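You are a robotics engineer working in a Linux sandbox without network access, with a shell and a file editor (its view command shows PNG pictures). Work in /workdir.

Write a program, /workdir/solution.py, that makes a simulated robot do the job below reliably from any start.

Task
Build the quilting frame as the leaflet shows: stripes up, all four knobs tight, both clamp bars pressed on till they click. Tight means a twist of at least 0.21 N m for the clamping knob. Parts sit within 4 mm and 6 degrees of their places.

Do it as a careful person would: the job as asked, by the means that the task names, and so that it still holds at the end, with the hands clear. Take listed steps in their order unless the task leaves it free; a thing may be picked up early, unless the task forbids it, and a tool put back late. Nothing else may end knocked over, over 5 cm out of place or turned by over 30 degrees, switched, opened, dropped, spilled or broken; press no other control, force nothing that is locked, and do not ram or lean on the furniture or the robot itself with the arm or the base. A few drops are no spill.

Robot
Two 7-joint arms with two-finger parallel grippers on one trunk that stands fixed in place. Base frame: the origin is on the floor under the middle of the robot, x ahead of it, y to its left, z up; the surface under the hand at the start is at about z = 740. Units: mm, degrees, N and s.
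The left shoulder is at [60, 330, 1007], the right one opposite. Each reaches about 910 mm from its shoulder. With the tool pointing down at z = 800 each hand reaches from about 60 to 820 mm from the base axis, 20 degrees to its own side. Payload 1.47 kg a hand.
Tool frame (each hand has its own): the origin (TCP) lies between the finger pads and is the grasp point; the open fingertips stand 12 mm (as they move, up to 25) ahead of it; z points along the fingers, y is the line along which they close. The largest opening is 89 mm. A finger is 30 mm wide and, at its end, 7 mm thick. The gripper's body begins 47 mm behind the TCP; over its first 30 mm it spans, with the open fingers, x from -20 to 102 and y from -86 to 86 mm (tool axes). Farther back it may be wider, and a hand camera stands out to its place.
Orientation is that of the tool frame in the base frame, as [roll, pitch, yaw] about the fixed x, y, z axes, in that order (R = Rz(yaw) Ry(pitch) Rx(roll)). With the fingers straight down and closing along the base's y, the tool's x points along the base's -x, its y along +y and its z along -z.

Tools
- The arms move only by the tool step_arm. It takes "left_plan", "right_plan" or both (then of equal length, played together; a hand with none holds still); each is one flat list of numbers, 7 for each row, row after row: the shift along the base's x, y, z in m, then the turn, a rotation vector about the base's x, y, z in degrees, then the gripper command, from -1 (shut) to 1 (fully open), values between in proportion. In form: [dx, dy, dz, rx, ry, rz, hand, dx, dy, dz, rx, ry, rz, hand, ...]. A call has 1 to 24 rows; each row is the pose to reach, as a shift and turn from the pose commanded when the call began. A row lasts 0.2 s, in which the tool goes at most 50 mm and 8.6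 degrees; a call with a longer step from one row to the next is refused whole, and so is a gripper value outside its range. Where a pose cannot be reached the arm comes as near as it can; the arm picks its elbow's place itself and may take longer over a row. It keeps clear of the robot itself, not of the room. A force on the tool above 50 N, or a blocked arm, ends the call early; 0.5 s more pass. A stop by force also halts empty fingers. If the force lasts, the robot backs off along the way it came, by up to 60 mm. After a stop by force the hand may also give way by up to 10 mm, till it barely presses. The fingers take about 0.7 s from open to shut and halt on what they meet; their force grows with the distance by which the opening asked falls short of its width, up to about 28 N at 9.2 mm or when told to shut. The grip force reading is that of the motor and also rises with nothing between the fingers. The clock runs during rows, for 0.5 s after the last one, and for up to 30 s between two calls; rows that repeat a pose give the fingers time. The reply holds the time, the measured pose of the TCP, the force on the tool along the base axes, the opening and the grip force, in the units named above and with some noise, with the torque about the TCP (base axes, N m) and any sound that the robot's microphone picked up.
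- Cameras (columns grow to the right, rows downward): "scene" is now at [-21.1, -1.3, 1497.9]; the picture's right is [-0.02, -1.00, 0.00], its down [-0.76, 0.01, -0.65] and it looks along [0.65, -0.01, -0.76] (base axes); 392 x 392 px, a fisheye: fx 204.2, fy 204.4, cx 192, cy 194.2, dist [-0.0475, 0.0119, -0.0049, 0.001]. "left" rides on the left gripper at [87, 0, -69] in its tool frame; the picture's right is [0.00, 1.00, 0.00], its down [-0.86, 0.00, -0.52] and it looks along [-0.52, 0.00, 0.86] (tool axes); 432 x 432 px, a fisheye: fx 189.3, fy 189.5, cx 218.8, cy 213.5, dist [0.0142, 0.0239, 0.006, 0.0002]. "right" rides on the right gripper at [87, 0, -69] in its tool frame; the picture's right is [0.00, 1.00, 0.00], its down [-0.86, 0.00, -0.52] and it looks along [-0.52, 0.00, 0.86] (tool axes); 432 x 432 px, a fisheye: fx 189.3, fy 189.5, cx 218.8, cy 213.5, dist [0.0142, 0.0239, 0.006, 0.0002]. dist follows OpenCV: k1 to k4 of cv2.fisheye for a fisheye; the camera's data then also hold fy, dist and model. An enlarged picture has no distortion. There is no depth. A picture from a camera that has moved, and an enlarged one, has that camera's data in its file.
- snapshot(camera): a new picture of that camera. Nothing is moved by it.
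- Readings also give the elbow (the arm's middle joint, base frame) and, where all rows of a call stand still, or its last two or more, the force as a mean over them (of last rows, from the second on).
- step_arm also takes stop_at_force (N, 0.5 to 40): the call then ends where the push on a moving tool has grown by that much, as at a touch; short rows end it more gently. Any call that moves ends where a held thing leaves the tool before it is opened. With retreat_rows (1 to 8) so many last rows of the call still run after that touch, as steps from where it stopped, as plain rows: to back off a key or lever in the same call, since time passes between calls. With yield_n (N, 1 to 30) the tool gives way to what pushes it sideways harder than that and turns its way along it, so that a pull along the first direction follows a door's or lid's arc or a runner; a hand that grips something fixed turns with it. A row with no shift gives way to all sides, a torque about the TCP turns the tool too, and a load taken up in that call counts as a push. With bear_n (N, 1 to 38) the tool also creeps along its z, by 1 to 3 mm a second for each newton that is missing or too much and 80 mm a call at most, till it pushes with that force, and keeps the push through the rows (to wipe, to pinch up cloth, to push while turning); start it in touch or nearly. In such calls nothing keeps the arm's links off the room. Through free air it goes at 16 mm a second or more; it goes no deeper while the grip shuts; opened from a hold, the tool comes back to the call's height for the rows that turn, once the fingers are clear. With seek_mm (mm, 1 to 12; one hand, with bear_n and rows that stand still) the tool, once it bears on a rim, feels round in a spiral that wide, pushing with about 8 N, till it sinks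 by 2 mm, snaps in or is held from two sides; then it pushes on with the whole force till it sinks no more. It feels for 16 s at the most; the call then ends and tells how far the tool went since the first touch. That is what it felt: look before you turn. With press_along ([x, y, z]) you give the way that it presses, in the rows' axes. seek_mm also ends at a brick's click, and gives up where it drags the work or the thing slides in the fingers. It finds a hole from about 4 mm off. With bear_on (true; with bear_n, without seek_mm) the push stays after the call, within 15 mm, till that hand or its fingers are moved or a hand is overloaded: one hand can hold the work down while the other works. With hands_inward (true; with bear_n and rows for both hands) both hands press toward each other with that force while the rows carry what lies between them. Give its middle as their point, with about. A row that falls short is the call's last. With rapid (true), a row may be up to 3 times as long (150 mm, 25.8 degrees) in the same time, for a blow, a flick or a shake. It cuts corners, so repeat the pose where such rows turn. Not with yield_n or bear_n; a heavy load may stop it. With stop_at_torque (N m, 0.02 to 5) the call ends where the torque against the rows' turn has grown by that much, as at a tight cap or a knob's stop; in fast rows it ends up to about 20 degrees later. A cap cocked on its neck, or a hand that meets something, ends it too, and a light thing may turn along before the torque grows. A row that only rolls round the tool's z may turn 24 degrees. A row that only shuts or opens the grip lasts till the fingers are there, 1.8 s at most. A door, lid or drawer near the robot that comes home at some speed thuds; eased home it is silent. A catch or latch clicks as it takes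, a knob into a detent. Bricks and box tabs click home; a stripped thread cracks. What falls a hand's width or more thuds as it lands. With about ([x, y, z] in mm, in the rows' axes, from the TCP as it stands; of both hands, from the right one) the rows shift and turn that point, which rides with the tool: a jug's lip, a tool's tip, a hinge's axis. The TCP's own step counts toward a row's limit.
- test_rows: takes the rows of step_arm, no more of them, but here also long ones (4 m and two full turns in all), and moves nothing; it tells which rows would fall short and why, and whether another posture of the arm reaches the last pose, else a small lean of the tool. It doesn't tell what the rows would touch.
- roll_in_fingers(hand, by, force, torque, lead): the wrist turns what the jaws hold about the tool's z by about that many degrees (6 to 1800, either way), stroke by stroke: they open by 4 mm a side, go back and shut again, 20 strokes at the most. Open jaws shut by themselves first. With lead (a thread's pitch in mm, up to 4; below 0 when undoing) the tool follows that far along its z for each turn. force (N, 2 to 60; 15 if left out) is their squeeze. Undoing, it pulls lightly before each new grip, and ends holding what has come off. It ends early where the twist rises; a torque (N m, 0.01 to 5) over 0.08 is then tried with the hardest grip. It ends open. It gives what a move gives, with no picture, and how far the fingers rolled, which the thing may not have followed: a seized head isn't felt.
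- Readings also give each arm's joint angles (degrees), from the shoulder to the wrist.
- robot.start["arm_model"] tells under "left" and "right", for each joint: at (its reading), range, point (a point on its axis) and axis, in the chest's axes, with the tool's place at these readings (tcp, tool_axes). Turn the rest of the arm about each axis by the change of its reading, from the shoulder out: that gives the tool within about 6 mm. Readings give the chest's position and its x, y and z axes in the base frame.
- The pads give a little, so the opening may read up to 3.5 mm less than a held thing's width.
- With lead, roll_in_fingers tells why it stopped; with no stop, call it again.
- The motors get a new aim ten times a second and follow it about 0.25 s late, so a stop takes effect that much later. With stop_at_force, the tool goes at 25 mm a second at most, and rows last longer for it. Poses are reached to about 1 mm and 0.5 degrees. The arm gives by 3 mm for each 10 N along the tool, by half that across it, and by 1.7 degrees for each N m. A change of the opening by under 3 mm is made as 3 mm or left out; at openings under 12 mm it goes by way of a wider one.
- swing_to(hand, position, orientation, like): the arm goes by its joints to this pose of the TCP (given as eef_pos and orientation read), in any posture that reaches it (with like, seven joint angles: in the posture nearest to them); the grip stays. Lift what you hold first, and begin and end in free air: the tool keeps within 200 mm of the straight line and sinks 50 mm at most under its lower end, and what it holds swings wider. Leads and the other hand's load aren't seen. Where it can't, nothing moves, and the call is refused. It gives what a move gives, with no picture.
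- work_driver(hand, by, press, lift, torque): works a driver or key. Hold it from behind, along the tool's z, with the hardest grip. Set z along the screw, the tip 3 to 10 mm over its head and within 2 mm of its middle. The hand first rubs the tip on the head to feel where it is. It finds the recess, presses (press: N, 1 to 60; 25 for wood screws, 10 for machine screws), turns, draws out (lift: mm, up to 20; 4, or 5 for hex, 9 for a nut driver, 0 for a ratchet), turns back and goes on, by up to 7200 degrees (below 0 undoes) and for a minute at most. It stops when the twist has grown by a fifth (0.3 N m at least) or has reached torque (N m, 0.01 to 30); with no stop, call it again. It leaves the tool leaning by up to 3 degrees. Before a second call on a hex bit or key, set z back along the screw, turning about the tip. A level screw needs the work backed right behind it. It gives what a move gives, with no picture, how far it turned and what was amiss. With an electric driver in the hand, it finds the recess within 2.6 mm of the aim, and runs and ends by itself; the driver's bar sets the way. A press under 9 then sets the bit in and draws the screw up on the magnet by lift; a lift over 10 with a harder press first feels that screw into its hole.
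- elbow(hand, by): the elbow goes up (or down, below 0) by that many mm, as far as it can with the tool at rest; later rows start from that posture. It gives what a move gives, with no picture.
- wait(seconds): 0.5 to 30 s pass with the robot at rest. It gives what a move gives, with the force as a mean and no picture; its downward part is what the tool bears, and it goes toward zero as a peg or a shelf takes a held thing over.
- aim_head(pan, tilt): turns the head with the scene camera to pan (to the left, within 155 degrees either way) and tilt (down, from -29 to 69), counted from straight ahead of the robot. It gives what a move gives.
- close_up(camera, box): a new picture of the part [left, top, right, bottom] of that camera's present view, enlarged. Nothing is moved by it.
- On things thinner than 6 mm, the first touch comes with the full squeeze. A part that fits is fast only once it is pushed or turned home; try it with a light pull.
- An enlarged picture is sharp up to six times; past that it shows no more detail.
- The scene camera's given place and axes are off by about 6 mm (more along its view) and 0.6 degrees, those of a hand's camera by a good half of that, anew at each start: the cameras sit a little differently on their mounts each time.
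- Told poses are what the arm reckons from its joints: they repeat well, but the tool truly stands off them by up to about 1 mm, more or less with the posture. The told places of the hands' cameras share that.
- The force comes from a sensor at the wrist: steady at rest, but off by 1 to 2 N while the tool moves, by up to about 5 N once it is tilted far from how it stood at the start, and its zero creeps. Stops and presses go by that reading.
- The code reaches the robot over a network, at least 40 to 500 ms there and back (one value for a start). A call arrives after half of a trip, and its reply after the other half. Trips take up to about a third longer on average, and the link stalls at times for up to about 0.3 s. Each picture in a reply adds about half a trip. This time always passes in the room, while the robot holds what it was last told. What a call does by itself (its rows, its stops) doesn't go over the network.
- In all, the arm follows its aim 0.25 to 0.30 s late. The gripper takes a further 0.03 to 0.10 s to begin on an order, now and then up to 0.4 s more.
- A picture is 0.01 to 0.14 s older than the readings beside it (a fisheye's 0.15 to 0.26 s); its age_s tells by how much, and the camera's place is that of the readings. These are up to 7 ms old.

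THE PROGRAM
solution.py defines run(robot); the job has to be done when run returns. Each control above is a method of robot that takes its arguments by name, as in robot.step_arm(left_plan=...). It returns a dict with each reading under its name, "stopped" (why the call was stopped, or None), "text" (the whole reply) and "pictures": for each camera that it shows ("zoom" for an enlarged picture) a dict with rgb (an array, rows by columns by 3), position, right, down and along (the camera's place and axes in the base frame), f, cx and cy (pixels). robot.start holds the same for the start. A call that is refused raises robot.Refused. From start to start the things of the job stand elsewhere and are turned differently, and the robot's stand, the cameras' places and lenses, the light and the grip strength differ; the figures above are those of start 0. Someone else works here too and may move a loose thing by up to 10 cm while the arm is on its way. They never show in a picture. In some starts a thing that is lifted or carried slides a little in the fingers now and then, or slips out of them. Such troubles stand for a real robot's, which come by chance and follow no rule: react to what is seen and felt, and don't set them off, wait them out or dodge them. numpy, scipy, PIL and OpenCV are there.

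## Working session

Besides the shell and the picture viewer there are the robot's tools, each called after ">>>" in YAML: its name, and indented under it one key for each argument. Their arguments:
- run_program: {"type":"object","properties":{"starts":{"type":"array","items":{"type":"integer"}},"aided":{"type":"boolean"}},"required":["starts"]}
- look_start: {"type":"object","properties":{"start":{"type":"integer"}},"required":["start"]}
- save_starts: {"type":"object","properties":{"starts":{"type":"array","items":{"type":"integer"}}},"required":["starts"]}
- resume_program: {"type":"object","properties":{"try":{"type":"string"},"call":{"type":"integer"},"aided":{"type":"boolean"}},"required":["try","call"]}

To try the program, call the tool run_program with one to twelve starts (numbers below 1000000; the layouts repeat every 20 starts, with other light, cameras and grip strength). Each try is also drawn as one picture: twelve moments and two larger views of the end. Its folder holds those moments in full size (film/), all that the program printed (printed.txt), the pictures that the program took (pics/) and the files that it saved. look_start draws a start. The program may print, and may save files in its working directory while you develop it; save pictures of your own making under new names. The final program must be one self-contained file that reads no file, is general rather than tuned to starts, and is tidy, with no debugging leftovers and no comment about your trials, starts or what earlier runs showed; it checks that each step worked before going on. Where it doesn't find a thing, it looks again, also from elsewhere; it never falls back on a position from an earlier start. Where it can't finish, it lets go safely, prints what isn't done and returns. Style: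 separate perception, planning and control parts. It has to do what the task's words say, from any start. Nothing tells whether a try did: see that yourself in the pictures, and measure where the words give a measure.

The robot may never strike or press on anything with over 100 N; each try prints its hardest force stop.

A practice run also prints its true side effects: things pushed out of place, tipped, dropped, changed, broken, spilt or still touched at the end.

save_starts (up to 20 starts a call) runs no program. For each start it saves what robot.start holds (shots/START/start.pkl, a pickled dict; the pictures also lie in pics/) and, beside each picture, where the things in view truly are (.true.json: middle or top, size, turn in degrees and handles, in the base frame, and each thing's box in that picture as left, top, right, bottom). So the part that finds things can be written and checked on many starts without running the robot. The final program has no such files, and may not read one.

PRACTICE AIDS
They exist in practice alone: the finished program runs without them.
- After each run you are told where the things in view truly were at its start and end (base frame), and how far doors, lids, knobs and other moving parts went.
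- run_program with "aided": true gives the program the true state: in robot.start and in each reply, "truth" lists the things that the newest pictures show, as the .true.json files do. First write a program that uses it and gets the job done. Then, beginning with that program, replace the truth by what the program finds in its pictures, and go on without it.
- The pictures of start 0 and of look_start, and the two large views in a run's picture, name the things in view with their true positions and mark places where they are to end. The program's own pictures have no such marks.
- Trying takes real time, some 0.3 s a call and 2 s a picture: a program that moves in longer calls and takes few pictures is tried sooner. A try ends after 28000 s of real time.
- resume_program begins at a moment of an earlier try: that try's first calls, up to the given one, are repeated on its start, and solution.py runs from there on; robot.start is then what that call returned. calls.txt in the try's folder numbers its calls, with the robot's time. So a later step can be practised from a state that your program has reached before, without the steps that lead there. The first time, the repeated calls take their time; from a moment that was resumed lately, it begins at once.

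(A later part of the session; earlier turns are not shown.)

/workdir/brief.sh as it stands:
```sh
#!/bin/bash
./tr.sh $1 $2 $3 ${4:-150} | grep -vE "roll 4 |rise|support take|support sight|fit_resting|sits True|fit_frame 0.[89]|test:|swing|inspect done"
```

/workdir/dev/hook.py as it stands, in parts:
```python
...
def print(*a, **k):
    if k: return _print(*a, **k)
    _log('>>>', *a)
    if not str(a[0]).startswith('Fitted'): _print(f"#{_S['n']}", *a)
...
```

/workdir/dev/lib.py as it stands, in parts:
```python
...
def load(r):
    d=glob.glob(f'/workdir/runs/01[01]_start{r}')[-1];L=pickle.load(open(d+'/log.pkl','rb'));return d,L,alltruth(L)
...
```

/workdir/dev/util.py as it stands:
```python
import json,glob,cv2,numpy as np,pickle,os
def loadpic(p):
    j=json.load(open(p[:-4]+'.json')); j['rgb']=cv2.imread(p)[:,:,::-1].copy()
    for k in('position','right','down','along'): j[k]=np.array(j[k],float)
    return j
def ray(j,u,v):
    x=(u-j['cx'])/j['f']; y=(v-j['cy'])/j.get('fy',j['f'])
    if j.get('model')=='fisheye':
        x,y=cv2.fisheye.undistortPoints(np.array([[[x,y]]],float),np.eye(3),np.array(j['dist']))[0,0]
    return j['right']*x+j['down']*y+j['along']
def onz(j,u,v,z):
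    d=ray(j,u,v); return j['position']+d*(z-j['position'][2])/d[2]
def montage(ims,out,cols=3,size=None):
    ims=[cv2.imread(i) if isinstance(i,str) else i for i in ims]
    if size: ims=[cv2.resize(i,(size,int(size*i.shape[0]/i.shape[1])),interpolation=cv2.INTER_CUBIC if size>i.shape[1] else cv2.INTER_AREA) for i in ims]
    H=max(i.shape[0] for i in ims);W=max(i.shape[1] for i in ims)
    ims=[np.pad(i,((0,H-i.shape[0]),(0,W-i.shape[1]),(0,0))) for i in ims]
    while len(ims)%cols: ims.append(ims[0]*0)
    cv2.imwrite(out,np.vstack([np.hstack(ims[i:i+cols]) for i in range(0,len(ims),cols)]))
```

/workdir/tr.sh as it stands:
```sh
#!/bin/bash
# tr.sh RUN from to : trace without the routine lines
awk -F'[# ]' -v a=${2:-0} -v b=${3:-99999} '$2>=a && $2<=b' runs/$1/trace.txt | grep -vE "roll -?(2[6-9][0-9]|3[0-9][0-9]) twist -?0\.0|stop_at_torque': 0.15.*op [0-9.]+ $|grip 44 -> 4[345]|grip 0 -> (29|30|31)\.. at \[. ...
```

```bash
cd /workdir; cat dev/t_ik.py; echo ------; cat dev/t_wall.py; echo -----; cat dev/lib.py; echo ----; cat dev/t_plan.py; cat dev/mont.py
```

```text
import pickle, numpy as np, sys
from scipy.spatial.transform import Rotation as Rt
from scipy.optimize import least_squares
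np.set_printoptions(precision=2, suppress=True, linewidth=200)
def fk(m,q):
    R=np.eye(3); t=np.zeros(3); P=[];A=[]
    Rs=Rt.from_rotvec(m['axis']*(q-m['at'])[:,None],degrees=True).as_matrix()
    for p,a,r in zip(m['point'],m['axis'],Rs):
        P.append(R@p+t); A.append(R@a); t=R@(p-r@p)+t; R=R@r
    return R@m['tcp']+t+[0,0,1007], R@m['tool_axes'].T, np.array(P)+[0,0,1007], np.array(A)
def pose(r,s): return np.array(r[s+'_eef_pos']), Rt.from_euler('xyz',r[s+'_orientation'],degrees=True).as_matrix()
def sim(m,q,plan,w):
    q=q.copy(); p0,R0,_,_=fk(m,q)
    for row in plan:
        pt=p0+row[:3]*1000; Rg=Rt.from_rotvec(row[3:6],degrees=True).as_matrix()@R0
        for frac in (0.5,1):
            p,R,P,A=fk(m,q)
            J=np.r_[np.cross(A,p-P).T/1000,A.T]
            e=np.r_[(pt-p)/1000,Rt.from_matrix(Rg@R.T).as_rotvec()]*frac
            q+=np.degrees(w*(J.T@np.linalg.solve((J*w)@J.T+1e-6*np.eye(6),e)))
    return q
data=[]
for run in ('016_start4','016_start5','016_start18','015_start3'):
    R=pickle.load(open(f'runs/{run}/replies.pkl','rb')); am=R[0][2]['arm_model']
    am={s:{k:np.array(v,float) for k,v in am[s].items()} for s in am}
    last=R[0][2]
    for n,kw,r in R[1:]:
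        if not isinstance(r,dict) or 'left_eef_pos' not in r: continue
        if n=='step_arm' and not r['stopped'] and 'out of reach' not in r['text']:
            s='left' if 'left_plan' in kw else 'right'; plan=np.array(kw[s+'_plan']).reshape(-1,7)
            q0,q1=np.array(last[s+'_joint angles']),np.array(r[s+'_joint angles'])
            if abs(q1-q0).max()>30: data.append((am[s],q0,plan,q1,s,np.array(r[s+'_elbow'])))
        last=r
print(len(data))
if __name__=='__main__':
    E=np.array([sim(m,q0,pl,np.ones(7))-q1 for m,q0,pl,q1,s,e in data])
    print('unit weights: median',np.median(abs(E),0),'90%',np.percentile(abs(E),90,0),'max',abs(E).max(0))
    m,q0,pl,q1,s,e=data[3]; print(fk(m,q1)[2][3],e)
    sub=data[::8]
    f=least_squares(lambda lw: np.concatenate([sim(m,q0,pl,np.exp(np.r_[0,lw]))-q1 for m,q0,pl,q1,s,e in sub]),np.zeros(6),loss='soft_l1',max_nfev=8,diff_step=0.02,x_scale=1)
    w=np.exp(np.r_[0,f.x]); print(w)
    E=np.array([sim(m,q0,pl,w)-q1 for m,q0,pl,q1,s,e in data])
    print('median',np.median(abs(E),0),'90%',np.percentile(abs(E),90,0),'max',abs(E).max(0))
    for i in np.argsort(-abs(E).max(1))[:12]: print(data[i][1].round(),data[i][3].round(),E[i].round())
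------
import pickle, numpy as np, glob, re
src=open('dev/t_ik.py').read().split('data=[]')[0]; exec(src)
np.set_printoptions(precision=0, suppress=True, linewidth=200)
for f in sorted(glob.glob('runs/01[56]_*/replies.pkl')):
    R=pickle.load(open(f,'rb')); m={k:np.array(v,float) for k,v in R[0][2]['arm_model']['right'].items()}
    b=[t for t in R[0][2]['truth'] if t['name']=='frame base'][0]
    yaw=np.radians(b['yaw']+90); n=np.array([-np.sin(yaw),np.cos(yaw),0]); c=np.array(b['centre'])
    out=[]
    for i,(nm,kw,r) in enumerate(R):
        if isinstance(r,dict) and 'right_eef_pos' in r:
            p,Rr,P,A=fk(m,np.array(r['right_joint angles']))
            d=A[4]*np.sign((P[4]-P[3])@A[4]); corner=P[4]-d*((P[4]-P[3])@d)
            pts=np.array([P[3],corner,P[3]+60*A[3],P[3]-60*A[3],corner+60*A[3],corner-60*A[3],P[4]])
            out.append(('blocked' in (r.get('stopped') or ''),i,(pts-c)@n+600))
    for bl,i,d in out:
        if bl: print(f[5:17],'BLOCKED',i,d)
    free=[o for o in out if not o[0] and not any(x[0] and 0<o[1]-x[1]<7 for x in out)]
    o=min(free,key=lambda o:o[2][1]); print(f[5:17],'   free',o[1],o[2])
-----
import sys,time;sys.path.insert(0,'/workdir/dev')
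from util import *
import pickle,glob
exec(open('/workdir/src/a_geometry.py').read());exec(open('/workdir/src/b_perception.py').read());exec(open('/workdir/src/c_planning.py').read());exec(open('/workdir/src/d_control.py').read())
np.set_printoptions(precision=2,suppress=True,linewidth=200)
NAMES={'frame base':BASE,'frame leg':LEG,'short rail':SHORT_RAIL,'striped long rail':LONG_RAIL,'clamping knob':KNOB,'clamp bar':BAR,'bar rest':REST,'red project board':MAT,'quilting frame leaflet':LEAFLET}
_init=View.__init__
def _keep(self,rgb,*a,**k): self.rgb=rgb;_init(self,rgb,*a,**k)
View.__init__=_keep
def toolpose(l):
    T=np.eye(4);T[:3,:3]=l['R'];T[:3,3]=l['p'];return T
def alltruth(L):
    T={}
    for l in L:
        for t in l['truth'] or []: T[(t['name'],tuple(np.round(np.array(t['centre'])/6)))]=t
    return [t for t in T.values() if t['name'] in NAMES]
def draw(view,things,rgb=None,s=1.5,others=()):
    if rgb is None:
        rgb=view.rgb
    im=cv2.resize((np.sqrt(rgb[:,:,::-1]/255)*255).astype(np.uint8),None,fx=s,fy=s,interpolation=cv2.INTER_CUBIC)
    for t in things:
        e=view.visible(t.kind.shape,t.pose,others).edges
        for u,v in (view.project(carry(t.pose,e[:,0]))+.5)*s-.5: cv2.circle(im,(int(u*8),int(v*8)),8,(0,255,0) if t.score>.5 else (0,0,255),-1,cv2.LINE_AA,3)
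        u,v=view.project(t.position)*s;cv2.putText(im,f'{t.kind.name[:3]}{t.score:.2f}',(int(u)+8,int(v)),0,.45,(0,255,255),1)
    return im
def closeview(l,corr=np.eye(4),cast=0,dist=200):
    pic=l['pic'];return View(pic['rgb'],cast,camera_pose(pic)@corr,pic['f'],(pic['cx'],pic['cy']),dist,hand_shape(round(l['opening'])).at(toolpose(l)).solids[:8])
def load(r):
    d=glob.glob(f'/workdir/runs/01[01]_start{r}')[-1];L=pickle.load(open(d+'/log.pkl','rb'));return d,L,alltruth(L)
RUNS=[3,8,20,25,26,27,29,33,34,35,36,37,38,39]
----
from lib import *
import multiprocessing as mp
KN={k.name:k for k in NAMES.values()}
def one(r):
    d,L,TR=load(r);known=[Thing(KN[n],p,s) for n,p,s in pickle.load(open(f'/tmp/known{r}.pkl','rb'))]
    b=known[0];b.pose=placed(levelled(b.pose),[*b.position[:2],759])
    sc=Scene(b);sc.mat=known[-1];sc.props=[k for k in known if k.kind in(REST,LEAFLET) and k.score>.48];sc.loose=[k for k in known if k.kind in PARTS]
    for p in sc.loose:
        t=min([t for t in TR if NAMES[t['name']] is p.kind],key=lambda t:length(p.position-t['centre']))
        if t['tilt']==0: p.pose=levelled(p.pose)
        if p.kind is KNOB and t['tilt']:
            p.pose=turn(Z,heading(p.pose[:3,2]))@turn(Y,t['tilt'])
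        c=carry(p.pose,p.kind.shape.points);p.pose=shift(*(np.array(t['centre'])-(c.min(0)+c.max(0))/2))@p.pose
    out=f'{r}:';sb=Counter()
    for kind in PARTS:
        for n in range(10):
            if not sc.open_slots(kind): break
            t0=time.time();side,part,slot=next_task(sc,kind,sb)
            g=grasps(side,part);lp=look_pairs(sc,side,part,coordinates(g[0].tool)[6])
            P=plan_moves(sc,side,part,slot,4) or plan_moves(sc,side,part,slot,16)
            if not P: out+=f' {kind.name[:3]}:NONE';sb[part,side]+=1;continue
            g,rel=P[0]
            out+=f' {kind.name[0]}{side[0]}'+(f'[t{tilt(part.pose):.0f} c{g.cost:.0f} l{lean(g.tool):.0f}>{lean(rel.tool):.0f} o{g.opening-g.width}]' if g.cost>3.5 or not rel.slot else '')+(f'({time.time()-t0:.0f}s)' if time.time()-t0>2 else '')+('' if lp else 'NOLOOK')
            if rel.slot: slot.filled=True;sc.loose.remove(part)
            else:
                part.pose=rel.tool@inverse(g.tool)@part.pose;tl=tilt(part.pose);out+=f'down{tl:.0f}z{part.position[2]:.0f}'
                if tl<50: part.pose=levelled(part.pose)
                else: part.pose=placed(turn(np.cross(Z,part.pose[:3,2]),90-tl)@part.pose,part.position)
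    return out
if __name__=='__main__':
    R=[int(a) for a in sys.argv[1:]] or RUNS
    with mp.Pool(2) as p:
        for l in p.imap(one,R): print(l,flush=True)
import sys,glob,cv2
from util import *
# mont.py run cols size idx...
run=glob.glob(f'/workdir/runs/{sys.argv[1]}*')[0]; cols=int(sys.argv[2]); size=int(sys.argv[3])
fs=sorted(glob.glob(run+'/pics/*.png'))
if len(sys.argv)>4:
    sel=[]
    for a in sys.argv[4:]:
        lo,hi=(a.split('-')+[a])[:2]
        sel+=[f for f in fs if int(lo)<=int(os.path.basename(f).split('_')[0])<=int(hi)]
    fs=sel
else: fs=[f for f in fs if not os.path.basename(f).startswith('000')]
ims=[]
for f in fs:
    i=cv2.resize(cv2.imread(f),(size,size),interpolation=cv2.INTER_CUBIC if size>432 else cv2.INTER_AREA); cv2.putText(i,os.path.basename(f)[:-4],(3,14),0,0.5,(0,255,255),1); ims.append(i)
montage(ims,'/workdir/m0.png',cols)
```

```bash
cd /workdir; ./brief.sh 016_start13 170 200 200; echo ...; ./brief.sh 016_start13 380 470 220
```

```text
#175 t235 feel4 [455.6, 93.9, 774.8] F [-0.1, 0.2, 0.1] T [-0.04, 0.0, 0.0] op 44.0 
#176 t236 grip 0 -> 26.0 at [455.7 93.8 774.9] lean 0 j7 23.8 
#179 t238 fit_held 0.98 moved [-0. 0.6 -0. ] [0. 0.1 0.2] short rail at [455.6 93.4 784.1] tilt 0.1 err [-0.4 -0.6 0.1] tt 0 
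#180 t238 choose_release cost 0 lean 0 slot True at [421. -45.4 855.7] open 44 
#182 t240 {} [449.1, 76.9, 912.2] F [0.1, 0.5, 0.4] T [-0.09, 0.03, 0.0] op 0.0 heard: thud | STOP7 the held thing left the tool
#182 t240 >>> Setback: the short rail has left the fingers.
#193 t251 search short rail 0.96@[464.3 126.9 752.6] 0.68@[529.4 -28.7 776.8] 0.31@[464.3 105.7 776.1] 
#200 t262 pin_down 0.78 short rail at [462.6 125.7 754.5] tilt 0.3 err [-0.4 -0.3 0.5] tt 0 
#200 t262 next_task ===== right short rail [ 315.1 -413.4 753.3] -> [ 0. -115.] 
...
#383 t443 fit_held 0.95 moved [ 1.4 -1. 0.1] [-0. 0.1 -0.1] knob at [248.9 -14.3 774.6] tilt 0.1 err [-0.1 0.7 0.6] tt 2 
#384 t446 feel2.5 [242.4, -18.6, 778.1] F [-0.5, -0.1, 1.5] T [-0.05, -0.02, -0.01] op 30.0 STOP10 FORCE
#385 t447 grip 48 -> 48.4 at [242.4 -18.7 778.1] lean 19 j7 77.8 
#386 t449 next_task ===== left knob [ 213.2 -273.6 750.5] -> [ 72. 115.] 
#394 t461 pin_down 0.94 knob at [ 213.1 -274.1 756.3] tilt 49.1 err [-0.9 -0.1 3.3] tt 48 
#414 t461 >>> Setback: the hand has no way to take a knob.
#415 t465 {} [212.9, -273.5, 886.2] F [0.0, 0.1, 0.4] T [-0.01, 0.01, -0.01] op 50.0 left hand out of reach, approached as far as the arm can: row 1 (row 1: the arm would meet the other arm; short by 6.0 mm and 0.0 degre
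#423 t465 >>> A fitted long rail is not seen in its place.
#423 t465 >>> A fitted long rail is not seen in its place.
#423 t465 next_task ===== right long rail [ 351.2 -162.1 847. ] -> [-72. 0.] 
#447 t465 >>> Setback: the left arm can't get out of the way.
#448 t468 {} [212.8, -273.4, 886.1] F [0.0, -0.1, 0.3] T [0.01, 0.0, -0.01] op 50.0 left hand out of reach, approached as far as the arm can: row 1 (row 1: the arm would meet the other arm; short by 12.0 mm and 0.0 degre
#456 t468 >>> A fitted short rail is not seen in its place.
#456 t468 >>> A fitted short rail is not seen in its place.
#456 t468 next_task ===== right short rail [ 425.1 -275.8 835. ] -> [ 0. -115.] 
```

```bash
cd /workdir; ./tr.sh 016_start13 355 418 260; ls runs/016_start13 runs/016_start13/film | head -50
```

```text
#357 t415 fit_frame 0.84 moved [-0.7 -0.5 0. ] base at [ 423.6 -160.8 759. ] tilt 0.0 err [ 0.6 2.2 -0. ] tt 0 
#357 t415 rise 1.2 
#357 t415 sits True long rail [-72. 0.] score 0.97 
#357 t415 confirm >>> Fitted long rail 
#361 t420 fit_frame 0.83 moved [-0.4 -0. -0.2] base at [ 423.2 -160.8 759. ] tilt 0.0 err [ 0.2 2.2 -0. ] tt 0 
#361 t420 rise 2.2 
#361 t420 sits True long rail [-72. 0.] score 0.94 
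#361 t420 rise 1.8 
#361 t420 sits True long rail [72. 0.] score 0.93 
#361 t420 inspect done 
#361 t420 next_task ===== right knob [210.1 -21.1 748.2] -> [-72. 115.] 
#367 t426 pin_down 0.94 knob at [208.8 -19.5 756. ] tilt 48.4 err [-2.2 1.5 3. ] tt 48 
#367 t426 fit_resting knob at [208.8 -19.5 756. ] tilt 48.4 err [-2.2 1.5 3. ] tt 48 
#368 t426 test: right hand would fall short: row 10, 11, 12, 13, 14, 15 (row 10: joint 1, 7 at its end (1 is at the shoulder); short by 1.0 mm and 56.0 degrees; another posture of the arm reaches the last pose)
#369 t426 test: right hand would fall short: row 11, 12, 13, 14, 15, 16 (row 11: joint 1, 7 at its end (1 is at the shoulder); short by 1.0 mm and 56.0 degrees; another posture of the arm reaches the last pose)
#370 t426 test: right hand would fall short: row 12, 13, 14, 15, 16, 17 (row 12: joint 1, 7 at its end (1 is at the shoulder); short by 2.0 mm and 44.0 degrees; another posture of the arm reaches the last pose)
#374 t430 support take 0.96
#374 t430 fit_resting knob at [209. -19.4 755.5] tilt 48.3 err [-2. 1.6 2.5] tt 48 
#375 t434 feel4 [199.4, -18.8, 772.7] F [-0.5, 0.6, 0.4] T [-0.09, -0.06, -0.06] op 47.2 
#376 t435 grip 0 -> 30.0 at [199.3 -18.8 772.8] lean 30 j7 -43.3 
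#378 t436 fit_held 0.91 moved [0.4 1.3 0. ] [ 0.1 -0.3 0.1] knob at [208.4 -18.2 785.3] tilt 48.5 err [-2.6 1.8 2.3] tt 48 
#379 t436 choose_release cost 21 lean 19 slot False at [242.3 -18.8 779. ] open 48 
#383 t443 fit_held 0.95 moved [ 1.4 -1. 0.1] [-0. 0.1 -0.1] knob at [248.9 -14.3 774.6] tilt 0.1 err [-0.1 0.7 0.6] tt 2 
#384 t446 feel2.5 [242.4, -18.6, 778.1] F [-0.5, -0.1, 1.5] T [-0.05, -0.02, -0.01] op 30.0 STOP10 FORCE
#385 t447 grip 48 -> 48.4 at [242.4 -18.7 778.1] lean 19 j7 77.8 
#386 t449 next_task ===== left knob [ 213.2 -273.6 750.5] -> [ 72. 115.] 
#394 t461 pin_down 0.94 knob at [ 213.1 -274.1 756.3] tilt 49.1 err [-0.9 -0.1 3.3] tt 48 
#394 t461 fit_resting knob at [ 213.1 -274.1 756.3] tilt 48.9 err [-0.9 -0.1 3.3] tt 48 
#395 t461 test: left hand would fall short: row 2, 3, 4, 5, 6, 7, 8, 9, 10, 11, 12, 13, 14, 15, 16, 17, 18, 19, 20, 21, 22, 23, 24 (row 2: the arm would meet the other arm; short by 2.0 mm and 10.0 degrees; another posture of the arm re
#396 t461 test: left hand would fall short: row 2, 3, 4, 5, 6, 7, 8, 9, 10, 11, 12, 13, 14, 15, 16, 17, 18, 19, 20, 21, 22, 23, 24 (row 2: the arm would meet the other arm; short by 2.0 mm and 10.0 degrees; another posture of the arm re
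#397 t461 test: left hand would fall short: row 2, 3, 4, 5, 6, 7, 8, 9, 10, 11, 12, 13 (row 2: the arm would meet the other arm; short by 9.0 mm and 12.0 degrees; another posture of the arm reaches the last pose)
#398 t461 test: left hand would fall short: row 2, 3, 4, 5, 6, 7, 8, 9, 10, 11, 12 (row 2: the arm would meet the other arm; short by 3.0 mm and 4.0 degrees; another posture of the arm reaches the last pose)
#399 t461 test: left hand would fall short: row 2, 3, 4, 5, 6, 7, 8, 9, 10, 11, 12, 13, 14, 15, 16, 17, 18, 19, 20, 21, 22, 23, 24 (row 2: the arm would meet the other arm; short by 2.0 mm and 10.0 degrees; another posture of the arm re
#400 t461 test: left hand would fall short: row 2, 3, 4, 5, 6, 7, 8, 9, 10, 11, 12, 13, 14, 15, 16, 17, 18, 19, 20, 21, 22, 23, 24 (row 2: the arm would meet the other arm; short by 2.0 mm and 10.0 degrees; another posture of the arm re
#401 t461 test: left hand would fall short: row 2, 3, 4, 5, 6, 7, 8, 9, 10, 11, 12, 13, 14, 15, 16, 17, 18, 19, 20, 21, 22, 23, 24 (row 2: the arm would meet the other arm; short by 3.0 mm and 16.0 degrees; another posture of the arm re
#402 t461 test: left hand would fall short: row 2, 3, 4, 5, 6, 7, 8, 9, 10, 11, 12, 13, 14, 15, 16, 17, 18, 19, 20, 21, 22, 23, 24 (row 2: the arm would meet the other arm; short by 2.0 mm and 9.0 degrees; another posture of the arm rea
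#403 t461 test: left hand would fall short: row 2, 3, 4, 5, 6, 7, 8, 9, 10, 11, 12, 13 (row 2: the arm would meet the other arm; short by 9.0 mm and 12.0 degrees; another posture of the arm reaches the last pose)
#404 t461 test: left hand would fall short: row 2, 3, 4, 5, 6, 7, 8, 9, 10, 11, 12 (row 2: the arm would meet the other arm; short by 3.0 mm and 4.0 degrees; another posture of the arm reaches the last pose)
#405 t461 test: left hand would fall short: row 2, 3, 4, 5, 6, 7, 8, 9, 10, 11, 12, 13, 14, 15, 16, 17, 18, 19, 20 (row 2: the arm would meet the other arm; short by 1.0 mm and 10.0 degrees; another posture of the arm reaches the last p
#406 t461 test: left hand would fall short: row 2, 3, 4, 5, 6, 7, 8, 9, 10, 11, 12, 13, 14, 15, 16, 17, 18, 19, 20 (row 2: the arm would meet the other arm; short by 1.0 mm and 10.0 degrees; another posture of the arm reaches the last p
#407 t461 test: left hand would fall short: row 2, 3, 4, 5, 6, 7, 8, 9, 10, 11, 12, 13, 14, 15, 16, 17, 18, 19 (row 2: the arm would meet the other arm; short by 1.0 mm and 10.0 degrees; another posture of the arm reaches the last pose)
#408 t461 test: left hand would fall short: row 2, 3, 4, 5, 6, 7, 8, 9, 10, 11 (row 2: the arm would meet the other arm; short by 7.0 mm and 7.0 degrees; another posture of the arm reaches the last pose)
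#409 t461 test: left hand would fall short: row 2, 3, 4, 5, 6, 7, 8, 9, 10, 11, 12, 13, 14, 15, 16, 17, 18, 19, 20, 21 (row 2: the arm would meet the other arm; short by 1.0 mm and 10.0 degrees; another posture of the arm reaches the la
#410 t461 test: left hand would fall short: row 2, 3, 4, 5, 6, 7, 8, 9, 10, 11, 12 (row 2: the arm would meet the other arm; short by 7.0 mm and 7.0 degrees; another posture of the arm reaches the last pose)
#411 t461 test: left hand would fall short: row 2, 3, 4, 5, 6, 7, 8, 9, 10, 11, 12, 13, 14, 15, 16, 17, 18, 19 (row 2: the arm would meet the other arm; short by 0.0 mm and 11.0 degrees; another posture of the arm reaches the last pose)
#412 t461 test: left hand would fall short: row 2, 3, 4, 5, 6, 7, 8, 9, 10, 11, 12, 13, 14, 15, 16, 17, 18, 19, 20 (row 2: the arm would meet the other arm; short by 0.0 mm and 11.0 degrees; another posture of the arm reaches the last p
#413 t461 test: left hand would fall short: row 3, 4, 5, 6, 7, 8, 9 (row 3: the arm would meet the other arm; short by 15.0 mm and 0.0 degrees; another posture of the arm reaches the last pose)
#414 t461 test: left hand would fall short: row 3, 4, 5, 6, 7, 8, 9, 10 (row 3: the arm would meet the other arm; short by 15.0 mm and 0.0 degrees; another posture of the arm reaches the last pose)
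#414 t461 >>> Setback: the hand has no way to take a knob.
#415 t465 {} [212.9, -273.5, 886.2] F [0.0, 0.1, 0.4] T [-0.01, 0.01, -0.01] op 50.0 left hand out of reach, approached as far as the arm can: row 1 (row 1: the arm would meet the other arm; short by 6.0 mm and 0.0 degrees)
#416 t465 test: left hand would fall short: row 1, 2, 3, 4, 5 (row 1: the arm would meet the other arm; short by 16.0 mm and 0.0 degrees; another posture of the arm reaches the last pose)
#417 t465 test: left hand would fall short: row 1, 2, 3, 4, 5, 6, 7, 8, 9, 10, 11, 12, 13, 14, 15, 16, 17 (row 1: the arm would meet the other arm; short by 16.0 mm and 0.0 degrees; another posture of the arm reaches the last pose)
#418 t465 test: left hand would fall short: row 1, 2, 3, 4, 5 (row 1: the arm would meet the other arm; short by 16.0 mm and 0.0 degrees; another posture of the arm reaches the last pose)
runs/016_start13:
calls.txt
film
film.png
pics
printed.txt
replies.pkl
solution.py
trace.txt

runs/016_start13/film:
00_0s.png
01_26s.png
02_52s.png
03_87s.png
04_118s.png
05_148s.png
06_183s.png
07_226s.png
08_285s.png
09_335s.png
10_415s.png
11_492s.png
```

```bash
cd /workdir; python3 - <<'E'
import pickle
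R=pickle.load(open('runs/016_start13/replies.pkl','rb'))
for i in (361,366,376,385,386,388,390,392,393,394,415):
    n,kw,r=R[i]
    if isinstance(r,dict) and 'left_eef_pos' in r: print(i,n,r['left_eef_pos'],r['left_joint angles'],r['left_elbow'],'|',r['right_eef_pos'],r['right_joint angles'],r['right_elbow'])
import numpy as np
np.set_printoptions(precision=3,suppress=True)
for s in ('left','right'):
    m=R[0][2]['arm_model'][s]
    for k in m: print(s,k,np.array(m[k]).tolist())
print(R[0][2].keys())
E
```

```text
366 step_arm [329.8, 306.4, 1059.3] [10.5, -41.3, -3.7, 136.7, -2.6, 84.6, -82.1] [-91.0, 362.0, 1262.0] | [212.2, 29.7, 877.8] [58.0, -7.7, 9.0, 141.1, 1.8, 46.7, -111.8] [59.1, -314.9, 1304.0]
376 step_arm [329.9, 306.3, 1059.3] [10.5, -41.3, -3.7, 136.7, -2.6, 84.6, -82.1] [-91.0, 362.0, 1262.0] | [199.3, -18.8, 772.8] [43.4, 2.4, 33.5, 154.7, -63.7, 34.8, -43.3] [81.0, -269.9, 1298.0]
385 step_arm [329.9, 306.3, 1059.3] [10.6, -41.3, -3.7, 136.7, -2.6, 84.6, -82.1] [-91.0, 362.0, 1262.0] | [242.4, -18.7, 778.1] [12.7, 0.1, 40.0, 159.2, -61.3, 6.0, 77.8] [92.9, -288.1, 1300.1]
386 step_arm [329.8, 306.2, 1059.3] [10.6, -41.3, -3.7, 136.7, -2.6, 84.6, -82.1] [-91.0, 362.0, 1262.0] | [233.1, -25.5, 811.0] [36.0, -12.6, 26.3, 166.2, -17.1, 9.0, 43.8] [31.9, -322.1, 1302.9]
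388 step_arm [329.9, 306.2, 1059.3] [10.6, -41.3, -3.7, 136.7, -2.6, 84.6, -82.1] [-91.0, 362.0, 1262.0] | [330.0, -600.3, 1059.9] [55.9, -69.1, -53.2, 114.8, -53.1, 111.2, -85.1] [-51.9, -571.0, 1141.0]
390 step_arm [209.7, -173.9, 879.8] [46.1, 18.2, 29.8, 111.5, -11.4, 53.1, -96.5] [135.0, 214.8, 1271.2] | [330.0, -600.1, 1060.2] [55.9, -69.0, -53.1, 114.9, -53.1, 111.1, -85.0] [-51.9, -571.0, 1141.0]
393 step_arm [213.1, -273.7, 880.1] [55.6, 37.2, 27.4, 83.5, -18.3, 63.7, -91.6] [161.1, 140.0, 1211.9] | [329.9, -600.2, 1060.2] [55.9, -69.0, -53.1, 114.9, -53.1, 111.1, -85.0] [-51.9, -571.0, 1141.0]
415 step_arm [212.9, -273.5, 886.2] [55.5, 36.8, 27.6, 83.1, -18.1, 64.4, -91.7] [160.0, 141.1, 1213.9] | [330.0, -600.1, 1060.2] [55.9, -69.0, -53.1, 114.9, -53.1, 111.1, -85.0] [-51.9, -571.0, 1141.0]
left at [51.45, -18.19, -13.5, 112.89, -4.24, 84.85, -141.02]
left range [[-175.0, 175.0], [-116.0, 118.0], [-175.0, 175.0], [-3.0, 181.0], [-175.0, 175.0], [-95.0, 178.0], [-175.0, 175.0]]
left point [[60.0, 330.0, 0.0], [60.0, 330.0, 0.0], [3.0, 401.5, 278.4], [42.8, 371.2, 294.3], [316.9, 156.7, 340.5], [316.9, 156.7, 340.5], [376.0, 108.9, 243.4]]
left axis [[0.0, 0.0, -1.0], [0.782, 0.6232, 0.0], [0.1945, -0.2441, -0.95], [0.6223, 0.7794, -0.0728], [-0.7742, 0.6265, 0.09], [0.6291, 0.7773, 0.0007], [-0.0002, -0.0007, 1.0]]
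left slides [False, False, False, False, False, False, False]
left tcp [376.1, 109.0, 93.6]
left tool_axes [[-1.0, 0.0001, -0.0002], [0.0001, 1.0, 0.0007], [0.0002, 0.0007, -1.0]]
right at [80.69, -43.69, -46.24, 116.28, -30.26, 96.27, -140.21]
right range [[-175.0, 175.0], [-116.0, 118.0], [-175.0, 175.0], [-3.0, 181.0], [-175.0, 175.0], [-95.0, 178.0], [-175.0, 175.0]]
right point [[60.0, -330.0, 0.0], [60.0, -330.0, 0.0], [27.2, -529.7, 211.9], [68.9, -510.0, 236.9], [349.0, -325.4, 340.7], [349.0, -325.4, 340.7], [407.3, -276.7, 243.6]]
right axis [[0.0, 0.0, 1.0], [-0.9868, 0.1618, 0.0], [-0.1118, -0.6817, 0.723], [-0.5981, 0.6272, 0.4989], [0.7611, 0.6396, 0.1083], [-0.6432, 0.7657, -0.0024], [0.0009, -0.0024, -1.0]]
right slides [False, False, False, False, False, False, False]
right tcp [407.5, -277.1, 93.8]
right tool_axes [[-1.0, -0.0041, -0.0008], [-0.0041, 1.0, -0.0024], [0.0009, -0.0024, -1.0]]
dict_keys(['stopped', 'text', 'time_s', 'left_eef_pos', 'left_orientation', 'left_ft_force', 'left_wrist_torque', 'left_opening', 'left_gripper_force', 'left_joint angles', 'left_elbow', 'right_eef_pos', 'right_orientation', 'right_ft_force', 'right_wrist_torque', 'right_opening', 'right_gripper_force', 'right_joint angles', 'right_elbow', 'chest position', 'chest axes', 'head pan, tilt', 'truth', 'pictures', 'arm_model'])
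```

View /workdir/runs/016_start13/film/11_492s.png

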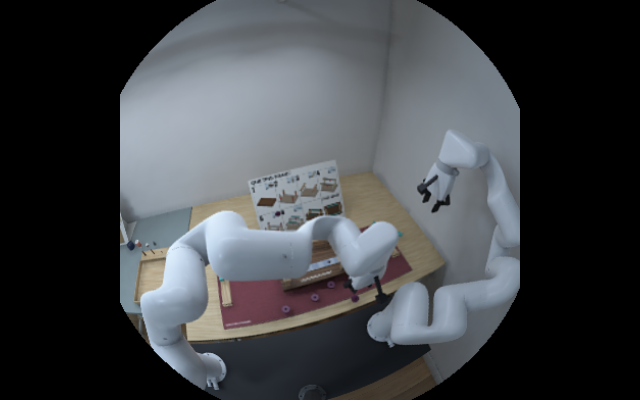

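```bash
cd /workdir; grep -n ">>>" runs/016_start8/trace.txt | grep -v Fitted | cut -c1-150 | head -40; ./brief.sh 016_start8 740 860 170
```

```text
574:#725 t1162 >>> Setback: the clamp bar does not click.
648:#858 t1351 >>> Setback: the clamp bar does not click.
744:#1041 t1614 >>> Setback: the clamp bar does not click.
841:#1224 t1875 >>> Setback: the clamp bar does not click.
863:#1247 t1908 >>> Setback: the fingers did not close on the clamp bar.
882:#1270 t1951 >>> Setback: the fingers did not close on the clamp bar.
902:#1295 t1994 >>> Setback: the fingers did not close on the clamp bar.
924:#1320 t2035 >>> Setback: the fingers did not close on the clamp bar.
943:#1343 t2070 >>> Setback: the fingers did not close on the clamp bar.
968:#1374 t2126 >>> Setback: the clamp bar does not click.
1048:#1458 t2252 >>> Setback: the clamp bar does not click.
1107:#1514 t2330 >>> Setback: the clamp bar does not click.
1111:#1518 t2338 >>> Not done: 2 x clamp bar
#744 t1188 feel4 [594.3, -32.0, 880.5] F [-0.3, -0.2, -1.2] T [0.08, -0.02, 0.01] op 38.0 
#745 t1190 grip 0 -> 20.1 at [594.3 -32. 880.6] lean 15 j7 -72.3 
#748 t1191 fit_held 0.92 moved [-0.6 1. -0.1] [ 0. -0. -0.3] clamp bar at [595.9 -26.4 893.4] tilt 178.5 err [ 0.9 -0.4 0.4] tt 180 
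#749 t1191 choose_release cost 157 lean 52 slot False at [523.4 0.9 880.7] open 38 
#754 t1200 fit_held 0.92 moved [ 1.3 -0.5 -0.1] [-0.1 -0.2 -0. ] clamp bar at [530. 17.1 882.6] tilt 130.2 err [-0. 2.1 -3.4] tt 129 
#755 t1204 feel2.5 [523.1, 1.6, 878.2] F [0.1, -0.2, -1.6] T [0.17, 0.01, 0.03] op 20.1 
#756 t1206 grip 38 -> 38.0 at [523.2 1.6 878.4] lean 51 j7 -47.1 
#757 t1207 next_task ===== right clamp bar [529.8 17.6 864.1] -> [72. 0.] 
#765 t1218 pin_down 0.84 clamp bar at [530.6 26.6 863.2] tilt 179.0 err [ 0.6 -0.4 0.2] tt 180 
#771 t1229 feel4 [520.6, 26.8, 877.8] F [-0.4, -0.5, -0.7] T [0.08, -0.1, 0.03] op 38.0 
#772 t1230 grip 0 -> 20.1 at [520.6 26.9 876.6] lean 30 j7 82.2 
#775 t1232 fit_held 0.89 moved [-0.5 0.9 0.1] [-0.1 0.1 -0. ] clamp bar at [529.8 26.2 893.2] tilt 179.1 err [-0.2 0.2 0.2] tt 180 
#776 t1232 choose_release cost 166 lean 48 slot False at [520.1 -51.2 878.4] open 38 
#780 t1237 fit_held 0.89 moved [-0.4 -0.4 0. ] [ 0. 0.2 -0.1] clamp bar at [529.1 -63.3 882. ] tilt 140.0 err [ 0.1 -2.3 -3. ] tt 141 
#781 t1242 feel2.5 [520.3, -50.9, 877.4] F [0.0, -0.3, 0.1] T [0.01, -0.14, 0.03] op 20.1 STOP10 FORCE
#782 t1243 grip 38 -> 38.0 at [520.2 -51. 877.4] lean 49 j7 71.5 
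#783 t1245 next_task ===== right clamp bar [529.6 -62.6 864.1] -> [72. 0.] 
#791 t1254 pin_down 0.79 clamp bar at [530.8 -69. 863.1] tilt 178.5 err [ 0.8 -0. 0.1] tt 180 
#797 t1265 feel4 [520.6, -68.8, 876.6] F [-0.1, -0.4, -0.6] T [0.06, -0.04, 0.02] op 38.0 
#798 t1267 grip 0 -> 20.1 at [520.5 -68.8 876.6] lean 30 j7 72.9 
#801 t1268 fit_held 0.90 moved [-0. 0.7 -0. ] [-0. 0.1 -0.1] clamp bar at [530.2 -69.9 893.2] tilt 178.1 err [0.2 0.1 0.2] tt 180 
#802 t1268 choose_release cost 166 lean 49 slot False at [519.4 -51.3 878.6] open 38 
#806 t1274 fit_held 0.89 moved [-0.6 -0.2 -0.1] [-0. 0.4 0. ] clamp bar at [529.3 -63.3 881.6] tilt 140.3 err [-0.7 -3.3 -2.4] tt 142 
#807 t1278 feel2.5 [519.6, -51.4, 877.2] F [-0.2, -0.5, -0.5] T [-0.01, -0.1, 0.07] op 20.1 
#808 t1279 grip 38 -> 38.0 at [519.8 -51.3 876.3] lean 49 j7 70.2 
#809 t1281 next_task ===== right clamp bar [529.2 -63.1 863.7] -> [72. 0.] 
#817 t1292 pin_down 0.97 clamp bar at [530.3 -68.8 855.8] tilt 2.0 err [ 0.3 -0.8 -7.2] tt 180 
#823 t1301 feel4 [530.2, -68.3, 879.7] F [-0.6, -0.1, -0.9] T [0.01, -0.07, 0.01] op 38.0 
#824 t1302 grip 0 -> 20.1 at [530.2 -68.3 879.8] lean 2 j7 26.4 
#827 t1304 fit_held 1.00 moved [-0.2 1. 0. ] [0.1 0.5 0.2] clamp bar at [529.9 -69.9 885.4] tilt 1.7 err [ 0.9 -0.9 -6.6] tt 180 
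#828 t1304 choose_release cost 1 lean 0 slot True at [600.3 -22.1 879.6] open 38 
#834 t1310 fit_held 1.00 moved [-1.6 0.3 -0. ] [ 0.1 -0.3 -0.1] clamp bar at [551.5 -24.9 885. ] tilt 0.5 err [ 0.5 -0.9 -8. ] tt 179 
#837 t1318 feel4 [600.3, -21.0, 880.1] F [-0.1, -0.1, 1.0] T [-0.01, 0.0, 0.01] op 20.1 
#839 t1318 fit_held 1.00 moved [-0.1 -0.1 0. ] [ 0.1 -0.1 0. ] clamp bar at [601.6 -22.9 855.5] tilt 0.1 err [ 0.6 -0.9 -7.5] tt 179 
#839 t1318 insert True (0, 0) 
#840 t1321 grip 38 -> 38.0 at [599.7 -21.3 878.3] lean 0 j7 -60.4 
#844 t1326 feel4 [601.7, -22.8, 888.8] F [-0.6, -0.2, 0.0] T [-0.02, -0.07, 0.01] op 0.0 STOP7 FORCE
#845 t1329 {'bear_n': 36} [605.5, -21.1, 888.5] F [-8.5, -5.3, 35.8] T [-0.32, 0.15, -0.03] op 0.0 
#850 t1336 feel4 [601.2, -73.2, 896.8] F [-0.2, -0.2, 0.1] T [0.0, 0.04, 0.02] op 0.0 STOP3 FORCE
#851 t1340 {'bear_n': 36} [605.8, -71.3, 896.4] F [-8.6, -6.0, 35.8] T [-0.1, 0.33, 0.07] op 0.0 
#856 t1347 feel4 [595.4, 25.9, 896.8] F [0.2, -0.5, -0.2] T [0.04, 0.02, 0.0] op 0.0 STOP3 FORCE
#857 t1350 {'bear_n': 36} [599.3, 27.8, 896.1] F [-9.6, -7.3, 36.0] T [-0.11, 0.2, 0.03] op 0.0 
#858 t1351 >>> Setback: the clamp bar does not click.
```

```bash
cd /workdir; for r in 5 9 17; do echo == $r; grep ">>>" runs/016_start$r/trace.txt | grep -v Fitted | cut -c1-150; done; ./tr.sh 016_start9 630 660 200;  ./tr.sh 016_start17 685 712 200
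```

```text
== 5
#7 t13 >>> Setback: stopped in row 9 (right hand): the arm was blocked (forearm on something outside); the commanded pose is now the measured one.
#13 t23 >>> Setback: stopped in row 9 (right hand): the arm was blocked (forearm on something outside); the commanded pose is now the measured one.
#19 t33 >>> Setback: stopped in row 10 (right hand): the arm was blocked (forearm on something outside); the commanded pose is now the measured one.
#25 t43 >>> Setback: stopped in row 10 (right hand): the arm was blocked (forearm on something outside); the commanded pose is now the measured one.
#31 t54 >>> Setback: stopped in row 11 (right hand): the arm was blocked (forearm on something outside); the commanded pose is now the measured one.
#214 t350 >>> Setback: a short rail is not where it was.
#346 t521 >>> Setback: the hand can't get above a long rail.
#672 t1103 >>> Setback: stopped in row 9 (right hand): the arm was blocked (forearm on something outside); the commanded pose is now the measured one.
#919 t1492 >>> The quilting frame is built.
== 9
#646 t893 >>> A fitted knob is not seen in its place.
#646 t893 >>> A fitted knob is not seen in its place.
#689 t931 >>> Setback: the hand can't get above a clamp bar.
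#811 t1079 >>> The quilting frame is built.
== 17
#106 t168 >>> Setback: stopped in row 13 (right hand): the arm was blocked (forearm on something outside); the commanded pose is now the measured one.
#197 t288 >>> Setback: the short rail has left the fingers.
#698 t1052 >>> A fitted knob is not seen in its place.
#698 t1052 >>> A fitted knob is not seen in its place.
#698 t1052 >>> A fitted knob is not seen in its place.
#826 t1225 >>> The quilting frame is built.
#631 t884 tq0.15 [591.8, 9.8, 883.5] F [-0.9, 1.6, 0.7] T [0.02, 0.0, -0.22] op 30.0 STOP5 the torque grew by the amount asked
#631 t884 roll 300 twist -0.22 j7 78.4 
#632 t884 roll 4 twist 0.40 j7 75.8 
#633 t885 roll 4 twist 0.41 j7 71.9 
#636 t887 fit_frame 0.83 moved [ 1.8 0.1 -0.1] base at [ 514.5 -103.5 759. ] tilt 0.0 err [-2.5 -0.5 0. ] tt 0 
#636 t887 rise 1.8 
#636 t887 sits True knob [ -72. -115.] score 0.90 
#636 t887 confirm >>> Fitted knob 
#637 t887 test: left hand would fall short: row 22, 23, 24 (row 22: joint 7 at its end (1 is at the shoulder); short by 0.0 mm and 31.0 degrees; another posture of the arm reaches the last pose)
#638 t887 test: left hand would fall short: row 22, 23, 24 (row 22: joint 7 at its end (1 is at the shoulder); short by 5.0 mm and 7.0 degrees; another posture of the arm reaches the last pose)
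#639 t887 test: left hand would fall short: row 19, 20, 21, 22, 23, 24 (row 19: joint 7 at its end (1 is at the shoulder); short by 1.0 mm and 57.0 degrees; another posture of the arm reaches the last
#640 t887 test: left hand would fall short: row 19, 20, 21 (row 19: joint 7 at its end (1 is at the shoulder); short by 14.0 mm and 7.0 degrees; another posture of the arm reaches the last pose)
#644 t893 fit_frame 0.82 moved [-0.9 0.8 0.2] base at [ 515.4 -104.3 759. ] tilt 0.0 err [-1.6 -1.3 0. ] tt 0 
#644 t893 rise 0.4 
#644 t893 sits True knob [ -72. -115.] score 0.94 
#644 t893 sits False knob [-72. 115.] score 0.00 
#644 t893 rise 2.3 
#644 t893 sits True knob [ 72. -115.] score 0.93 
#644 t893 sits False knob [ 72. 115.] score 0.00 
#645 t893 test: left hand would fall short: row 18, 19, 20, 21, 22, 23, 24 (row 18: the arm is stretched; short by 9.0 mm and 3.0 degrees; no clear posture reaches the last pose from here)
#646 t893 test: left hand would fall short: row 18, 19, 20, 21, 22, 23, 24 (row 18: the arm is stretched; short by 10.0 mm and 3.0 degrees; no clear posture reaches the last pose from here)
#646 t893 >>> A fitted knob is not seen in its place.
#646 t893 >>> A fitted knob is not seen in its place.
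#646 t893 inspect done 
#646 t893 next_task ===== right knob [ 583.9 -221.4 861.5] -> [-72. 115.] 
#656 t906 pin_down 0.91 knob at [ 587.4 -220.2 863.6] tilt 3.3 err [ 0.4 -0.2 2.6] tt 0 
#656 t906 fit_resting knob at [ 587.4 -220.3 863.5] tilt 3.3 err [ 0.4 -0.3 2.5] tt 0 
#656 t906 rise 1.9 
#658 t909 fit_frame 0.97 moved [-2.5 -0.7 0.3] base at [ 518. -103.7 759. ] tilt 0.0 err [ 1. -0.7 0. ] tt 0 
#658 t909 rise 1.9 
#658 t909 sits True knob [-72. 115.] score 0.92 
#658 t909 confirm >>> Fitted knob 
#658 t909 next_task ===== right knob [ 440. -217.2 861.5] -> [ 72. 115.] 
#685 t1043 {} [639.7, 35.6, 883.7] F [-1.4, 1.3, 0.5] T [-0.16, -0.01, 0.38] op 30.0 hardest press of base, trunk or arm so far: 65 N | stops so far: 1
#685 t1043 roll 4 twist 0.38 j7 84.2 
#686 t1044 {} [639.7, 35.6, 883.7] F [-0.5, 0.7, -0.7] T [-0.13, -0.08, 0.01] op 43.9 hardest press of base, trunk or arm so far: 65 N | stops so far: 1
#687 t1046 {} [639.1, 35.2, 925.3] F [-0.8, 1.2, -0.3] T [-0.18, -0.12, 0.01] op 43.9 hardest press of base, trunk or arm so far: 65 N | stops so far: 1
#688 t1046 fit_frame 0.83 moved [-1.3 -0.3 -0.4] base at [562.8 -79.2 759. ] tilt 0.0 err [-2.2 -1.2 -0. ] tt 0 
#688 t1046 rise 2.8 
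#688 t1046 sits True knob [ 72. 115.] score 0.90 
#688 t1046 confirm >>> Fitted knob 
#689 t1046 test: left hand would fall short: row 21, 22, 23, 24 (row 21: joint 7 at its end (1 is at the shoulder); short by 0.0 mm and 44.0 degrees; another posture of the arm reaches the last pose)
#690 t1046 test: left hand would fall short: row 21, 22, 23, 24 (row 21: joint 7 at its end (1 is at the shoulder); short by 4.0 mm and 6.0 degrees; another posture of the arm reaches the last pose)
#691 t1046 test: left hand would fall short: row 18, 19, 20, 21, 22, 23, 24 (row 18: joint 7 at its end (1 is at the shoulder); short by 2.0 mm and 70.0 degrees; another posture of the arm reaches the
#692 t1046 test: left hand would fall short: row 16, 17, 18, 19 (row 16: joint 7 at its end (1 is at the shoulder); short by 4.0 mm and 2.0 degrees; another posture of the arm reaches the last pose)
#694 t1052 {} [562.9, 157.0, 949.7] F [-0.6, 0.8, -0.2] T [-0.12, -0.09, 0.01] op 49.9 hardest press of base, trunk or arm so far: 65 N | stops so far: 1
#696 t1052 fit_frame 0.79 moved [0.6 0.9 0.3] base at [563.4 -78.3 759. ] tilt 0.0 err [-1.6 -0.3 -0. ] tt 0 
#696 t1052 sits False knob [ -72. -115.] score 0.00 
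#696 t1052 rise 3.9 
#696 t1052 sits False knob [-72. 115.] score 0.87 
#696 t1052 sits False knob [ 72. -115.] score 0.00 
#696 t1052 rise 2.7 
#696 t1052 sits True knob [ 72. 115.] score 0.91 
#697 t1052 test: left hand would fall short: row 17, 18, 19, 20, 21, 22, 23, 24 (row 17: the arm is stretched; short by 9.0 mm and 3.0 degrees; no clear posture reaches the last pose from here)
#698 t1052 test: left hand would fall short: row 17, 18, 19, 20, 21, 22, 23, 24 (row 17: the arm is stretched; short by 10.0 mm and 4.0 degrees; no clear posture reaches the last pose from here)
#698 t1052 >>> A fitted knob is not seen in its place.
#698 t1052 >>> A fitted knob is not seen in its place.
#698 t1052 >>> A fitted knob is not seen in its place.
#698 t1052 inspect done 
#698 t1052 next_task ===== right knob [ 632.3 -195.2 861.5] -> [ 72. -115.] 
#700 t1058 {} [399.9, 219.6, 1080.4] F [-0.7, 0.5, -0.5] T [-0.09, -0.11, 0.0] op 49.9 hardest press of base, trunk or arm so far: 65 N | stops so far: 1
#701 t1060 swing [ 17.2 -23.4 0.6 121.3 0.1 82.3 -0.3] at [ 399.6 220. 1079.8] 
#703 t1064 {} [330.4, 390.9, 1059.9] F [-0.5, 0.9, -0.5] T [-0.15, -0.08, 0.01] op 49.9 hardest press of base, trunk or arm so far: 65 N | stops so far: 1
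#705 t1068 {} [400.1, -220.2, 1080.8] F [1.4, -0.3, -0.1] T [0.06, 0.19, -0.01] op 49.9 hardest press of base, trunk or arm so far: 65 N | stops so far: 1
#707 t1071 {} [619.1, -146.6, 992.1] F [1.5, 0.0, -0.1] T [0.0, 0.2, -0.01] op 49.9 hardest press of base, trunk or arm so far: 65 N | stops so far: 1
#710 t1074 {} [645.7, -243.5, 992.3] F [1.5, -0.2, 0.0] T [0.03, 0.2, -0.01] op 49.9 hardest press of base, trunk or arm so far: 65 N | stops so far: 1
#711 t1074 pin_down 0.91 knob at [ 634.2 -195.4 862.3] tilt 2.9 err [ 0.2 -0.4 1.3] tt 0 
#711 t1074 fit_resting knob at [ 634.3 -195.5 862.4] tilt 3.1 err [ 0.3 -0.5 1.4] tt 0 
#711 t1074 rise 0.8 
#712 t1077 {} [645.7, -243.5, 992.3] F [1.5, -0.2, -0.1] T [0.04, 0.2, 0.0] op 49.9 hardest press of base, trunk or arm so far: 65 N | stops so far: 1
```

```bash
cd /workdir; ls runs/016_start8/pics | awk -F_ '$1>=786 && $1<=828' | grep png | tr '\n' ' '; cd dev; python3 mont.py 016_start8 4 400 786-791 812-817
```

```text
788_zoom.png 791_zoom.png 797_zoom.png 798_zoom.png 802_zoom.png 803_zoom.png 808_zoom.png 809_zoom.png 818_zoom.png 821_zoom.png 825_zoom.png 826_zoom.png 
```

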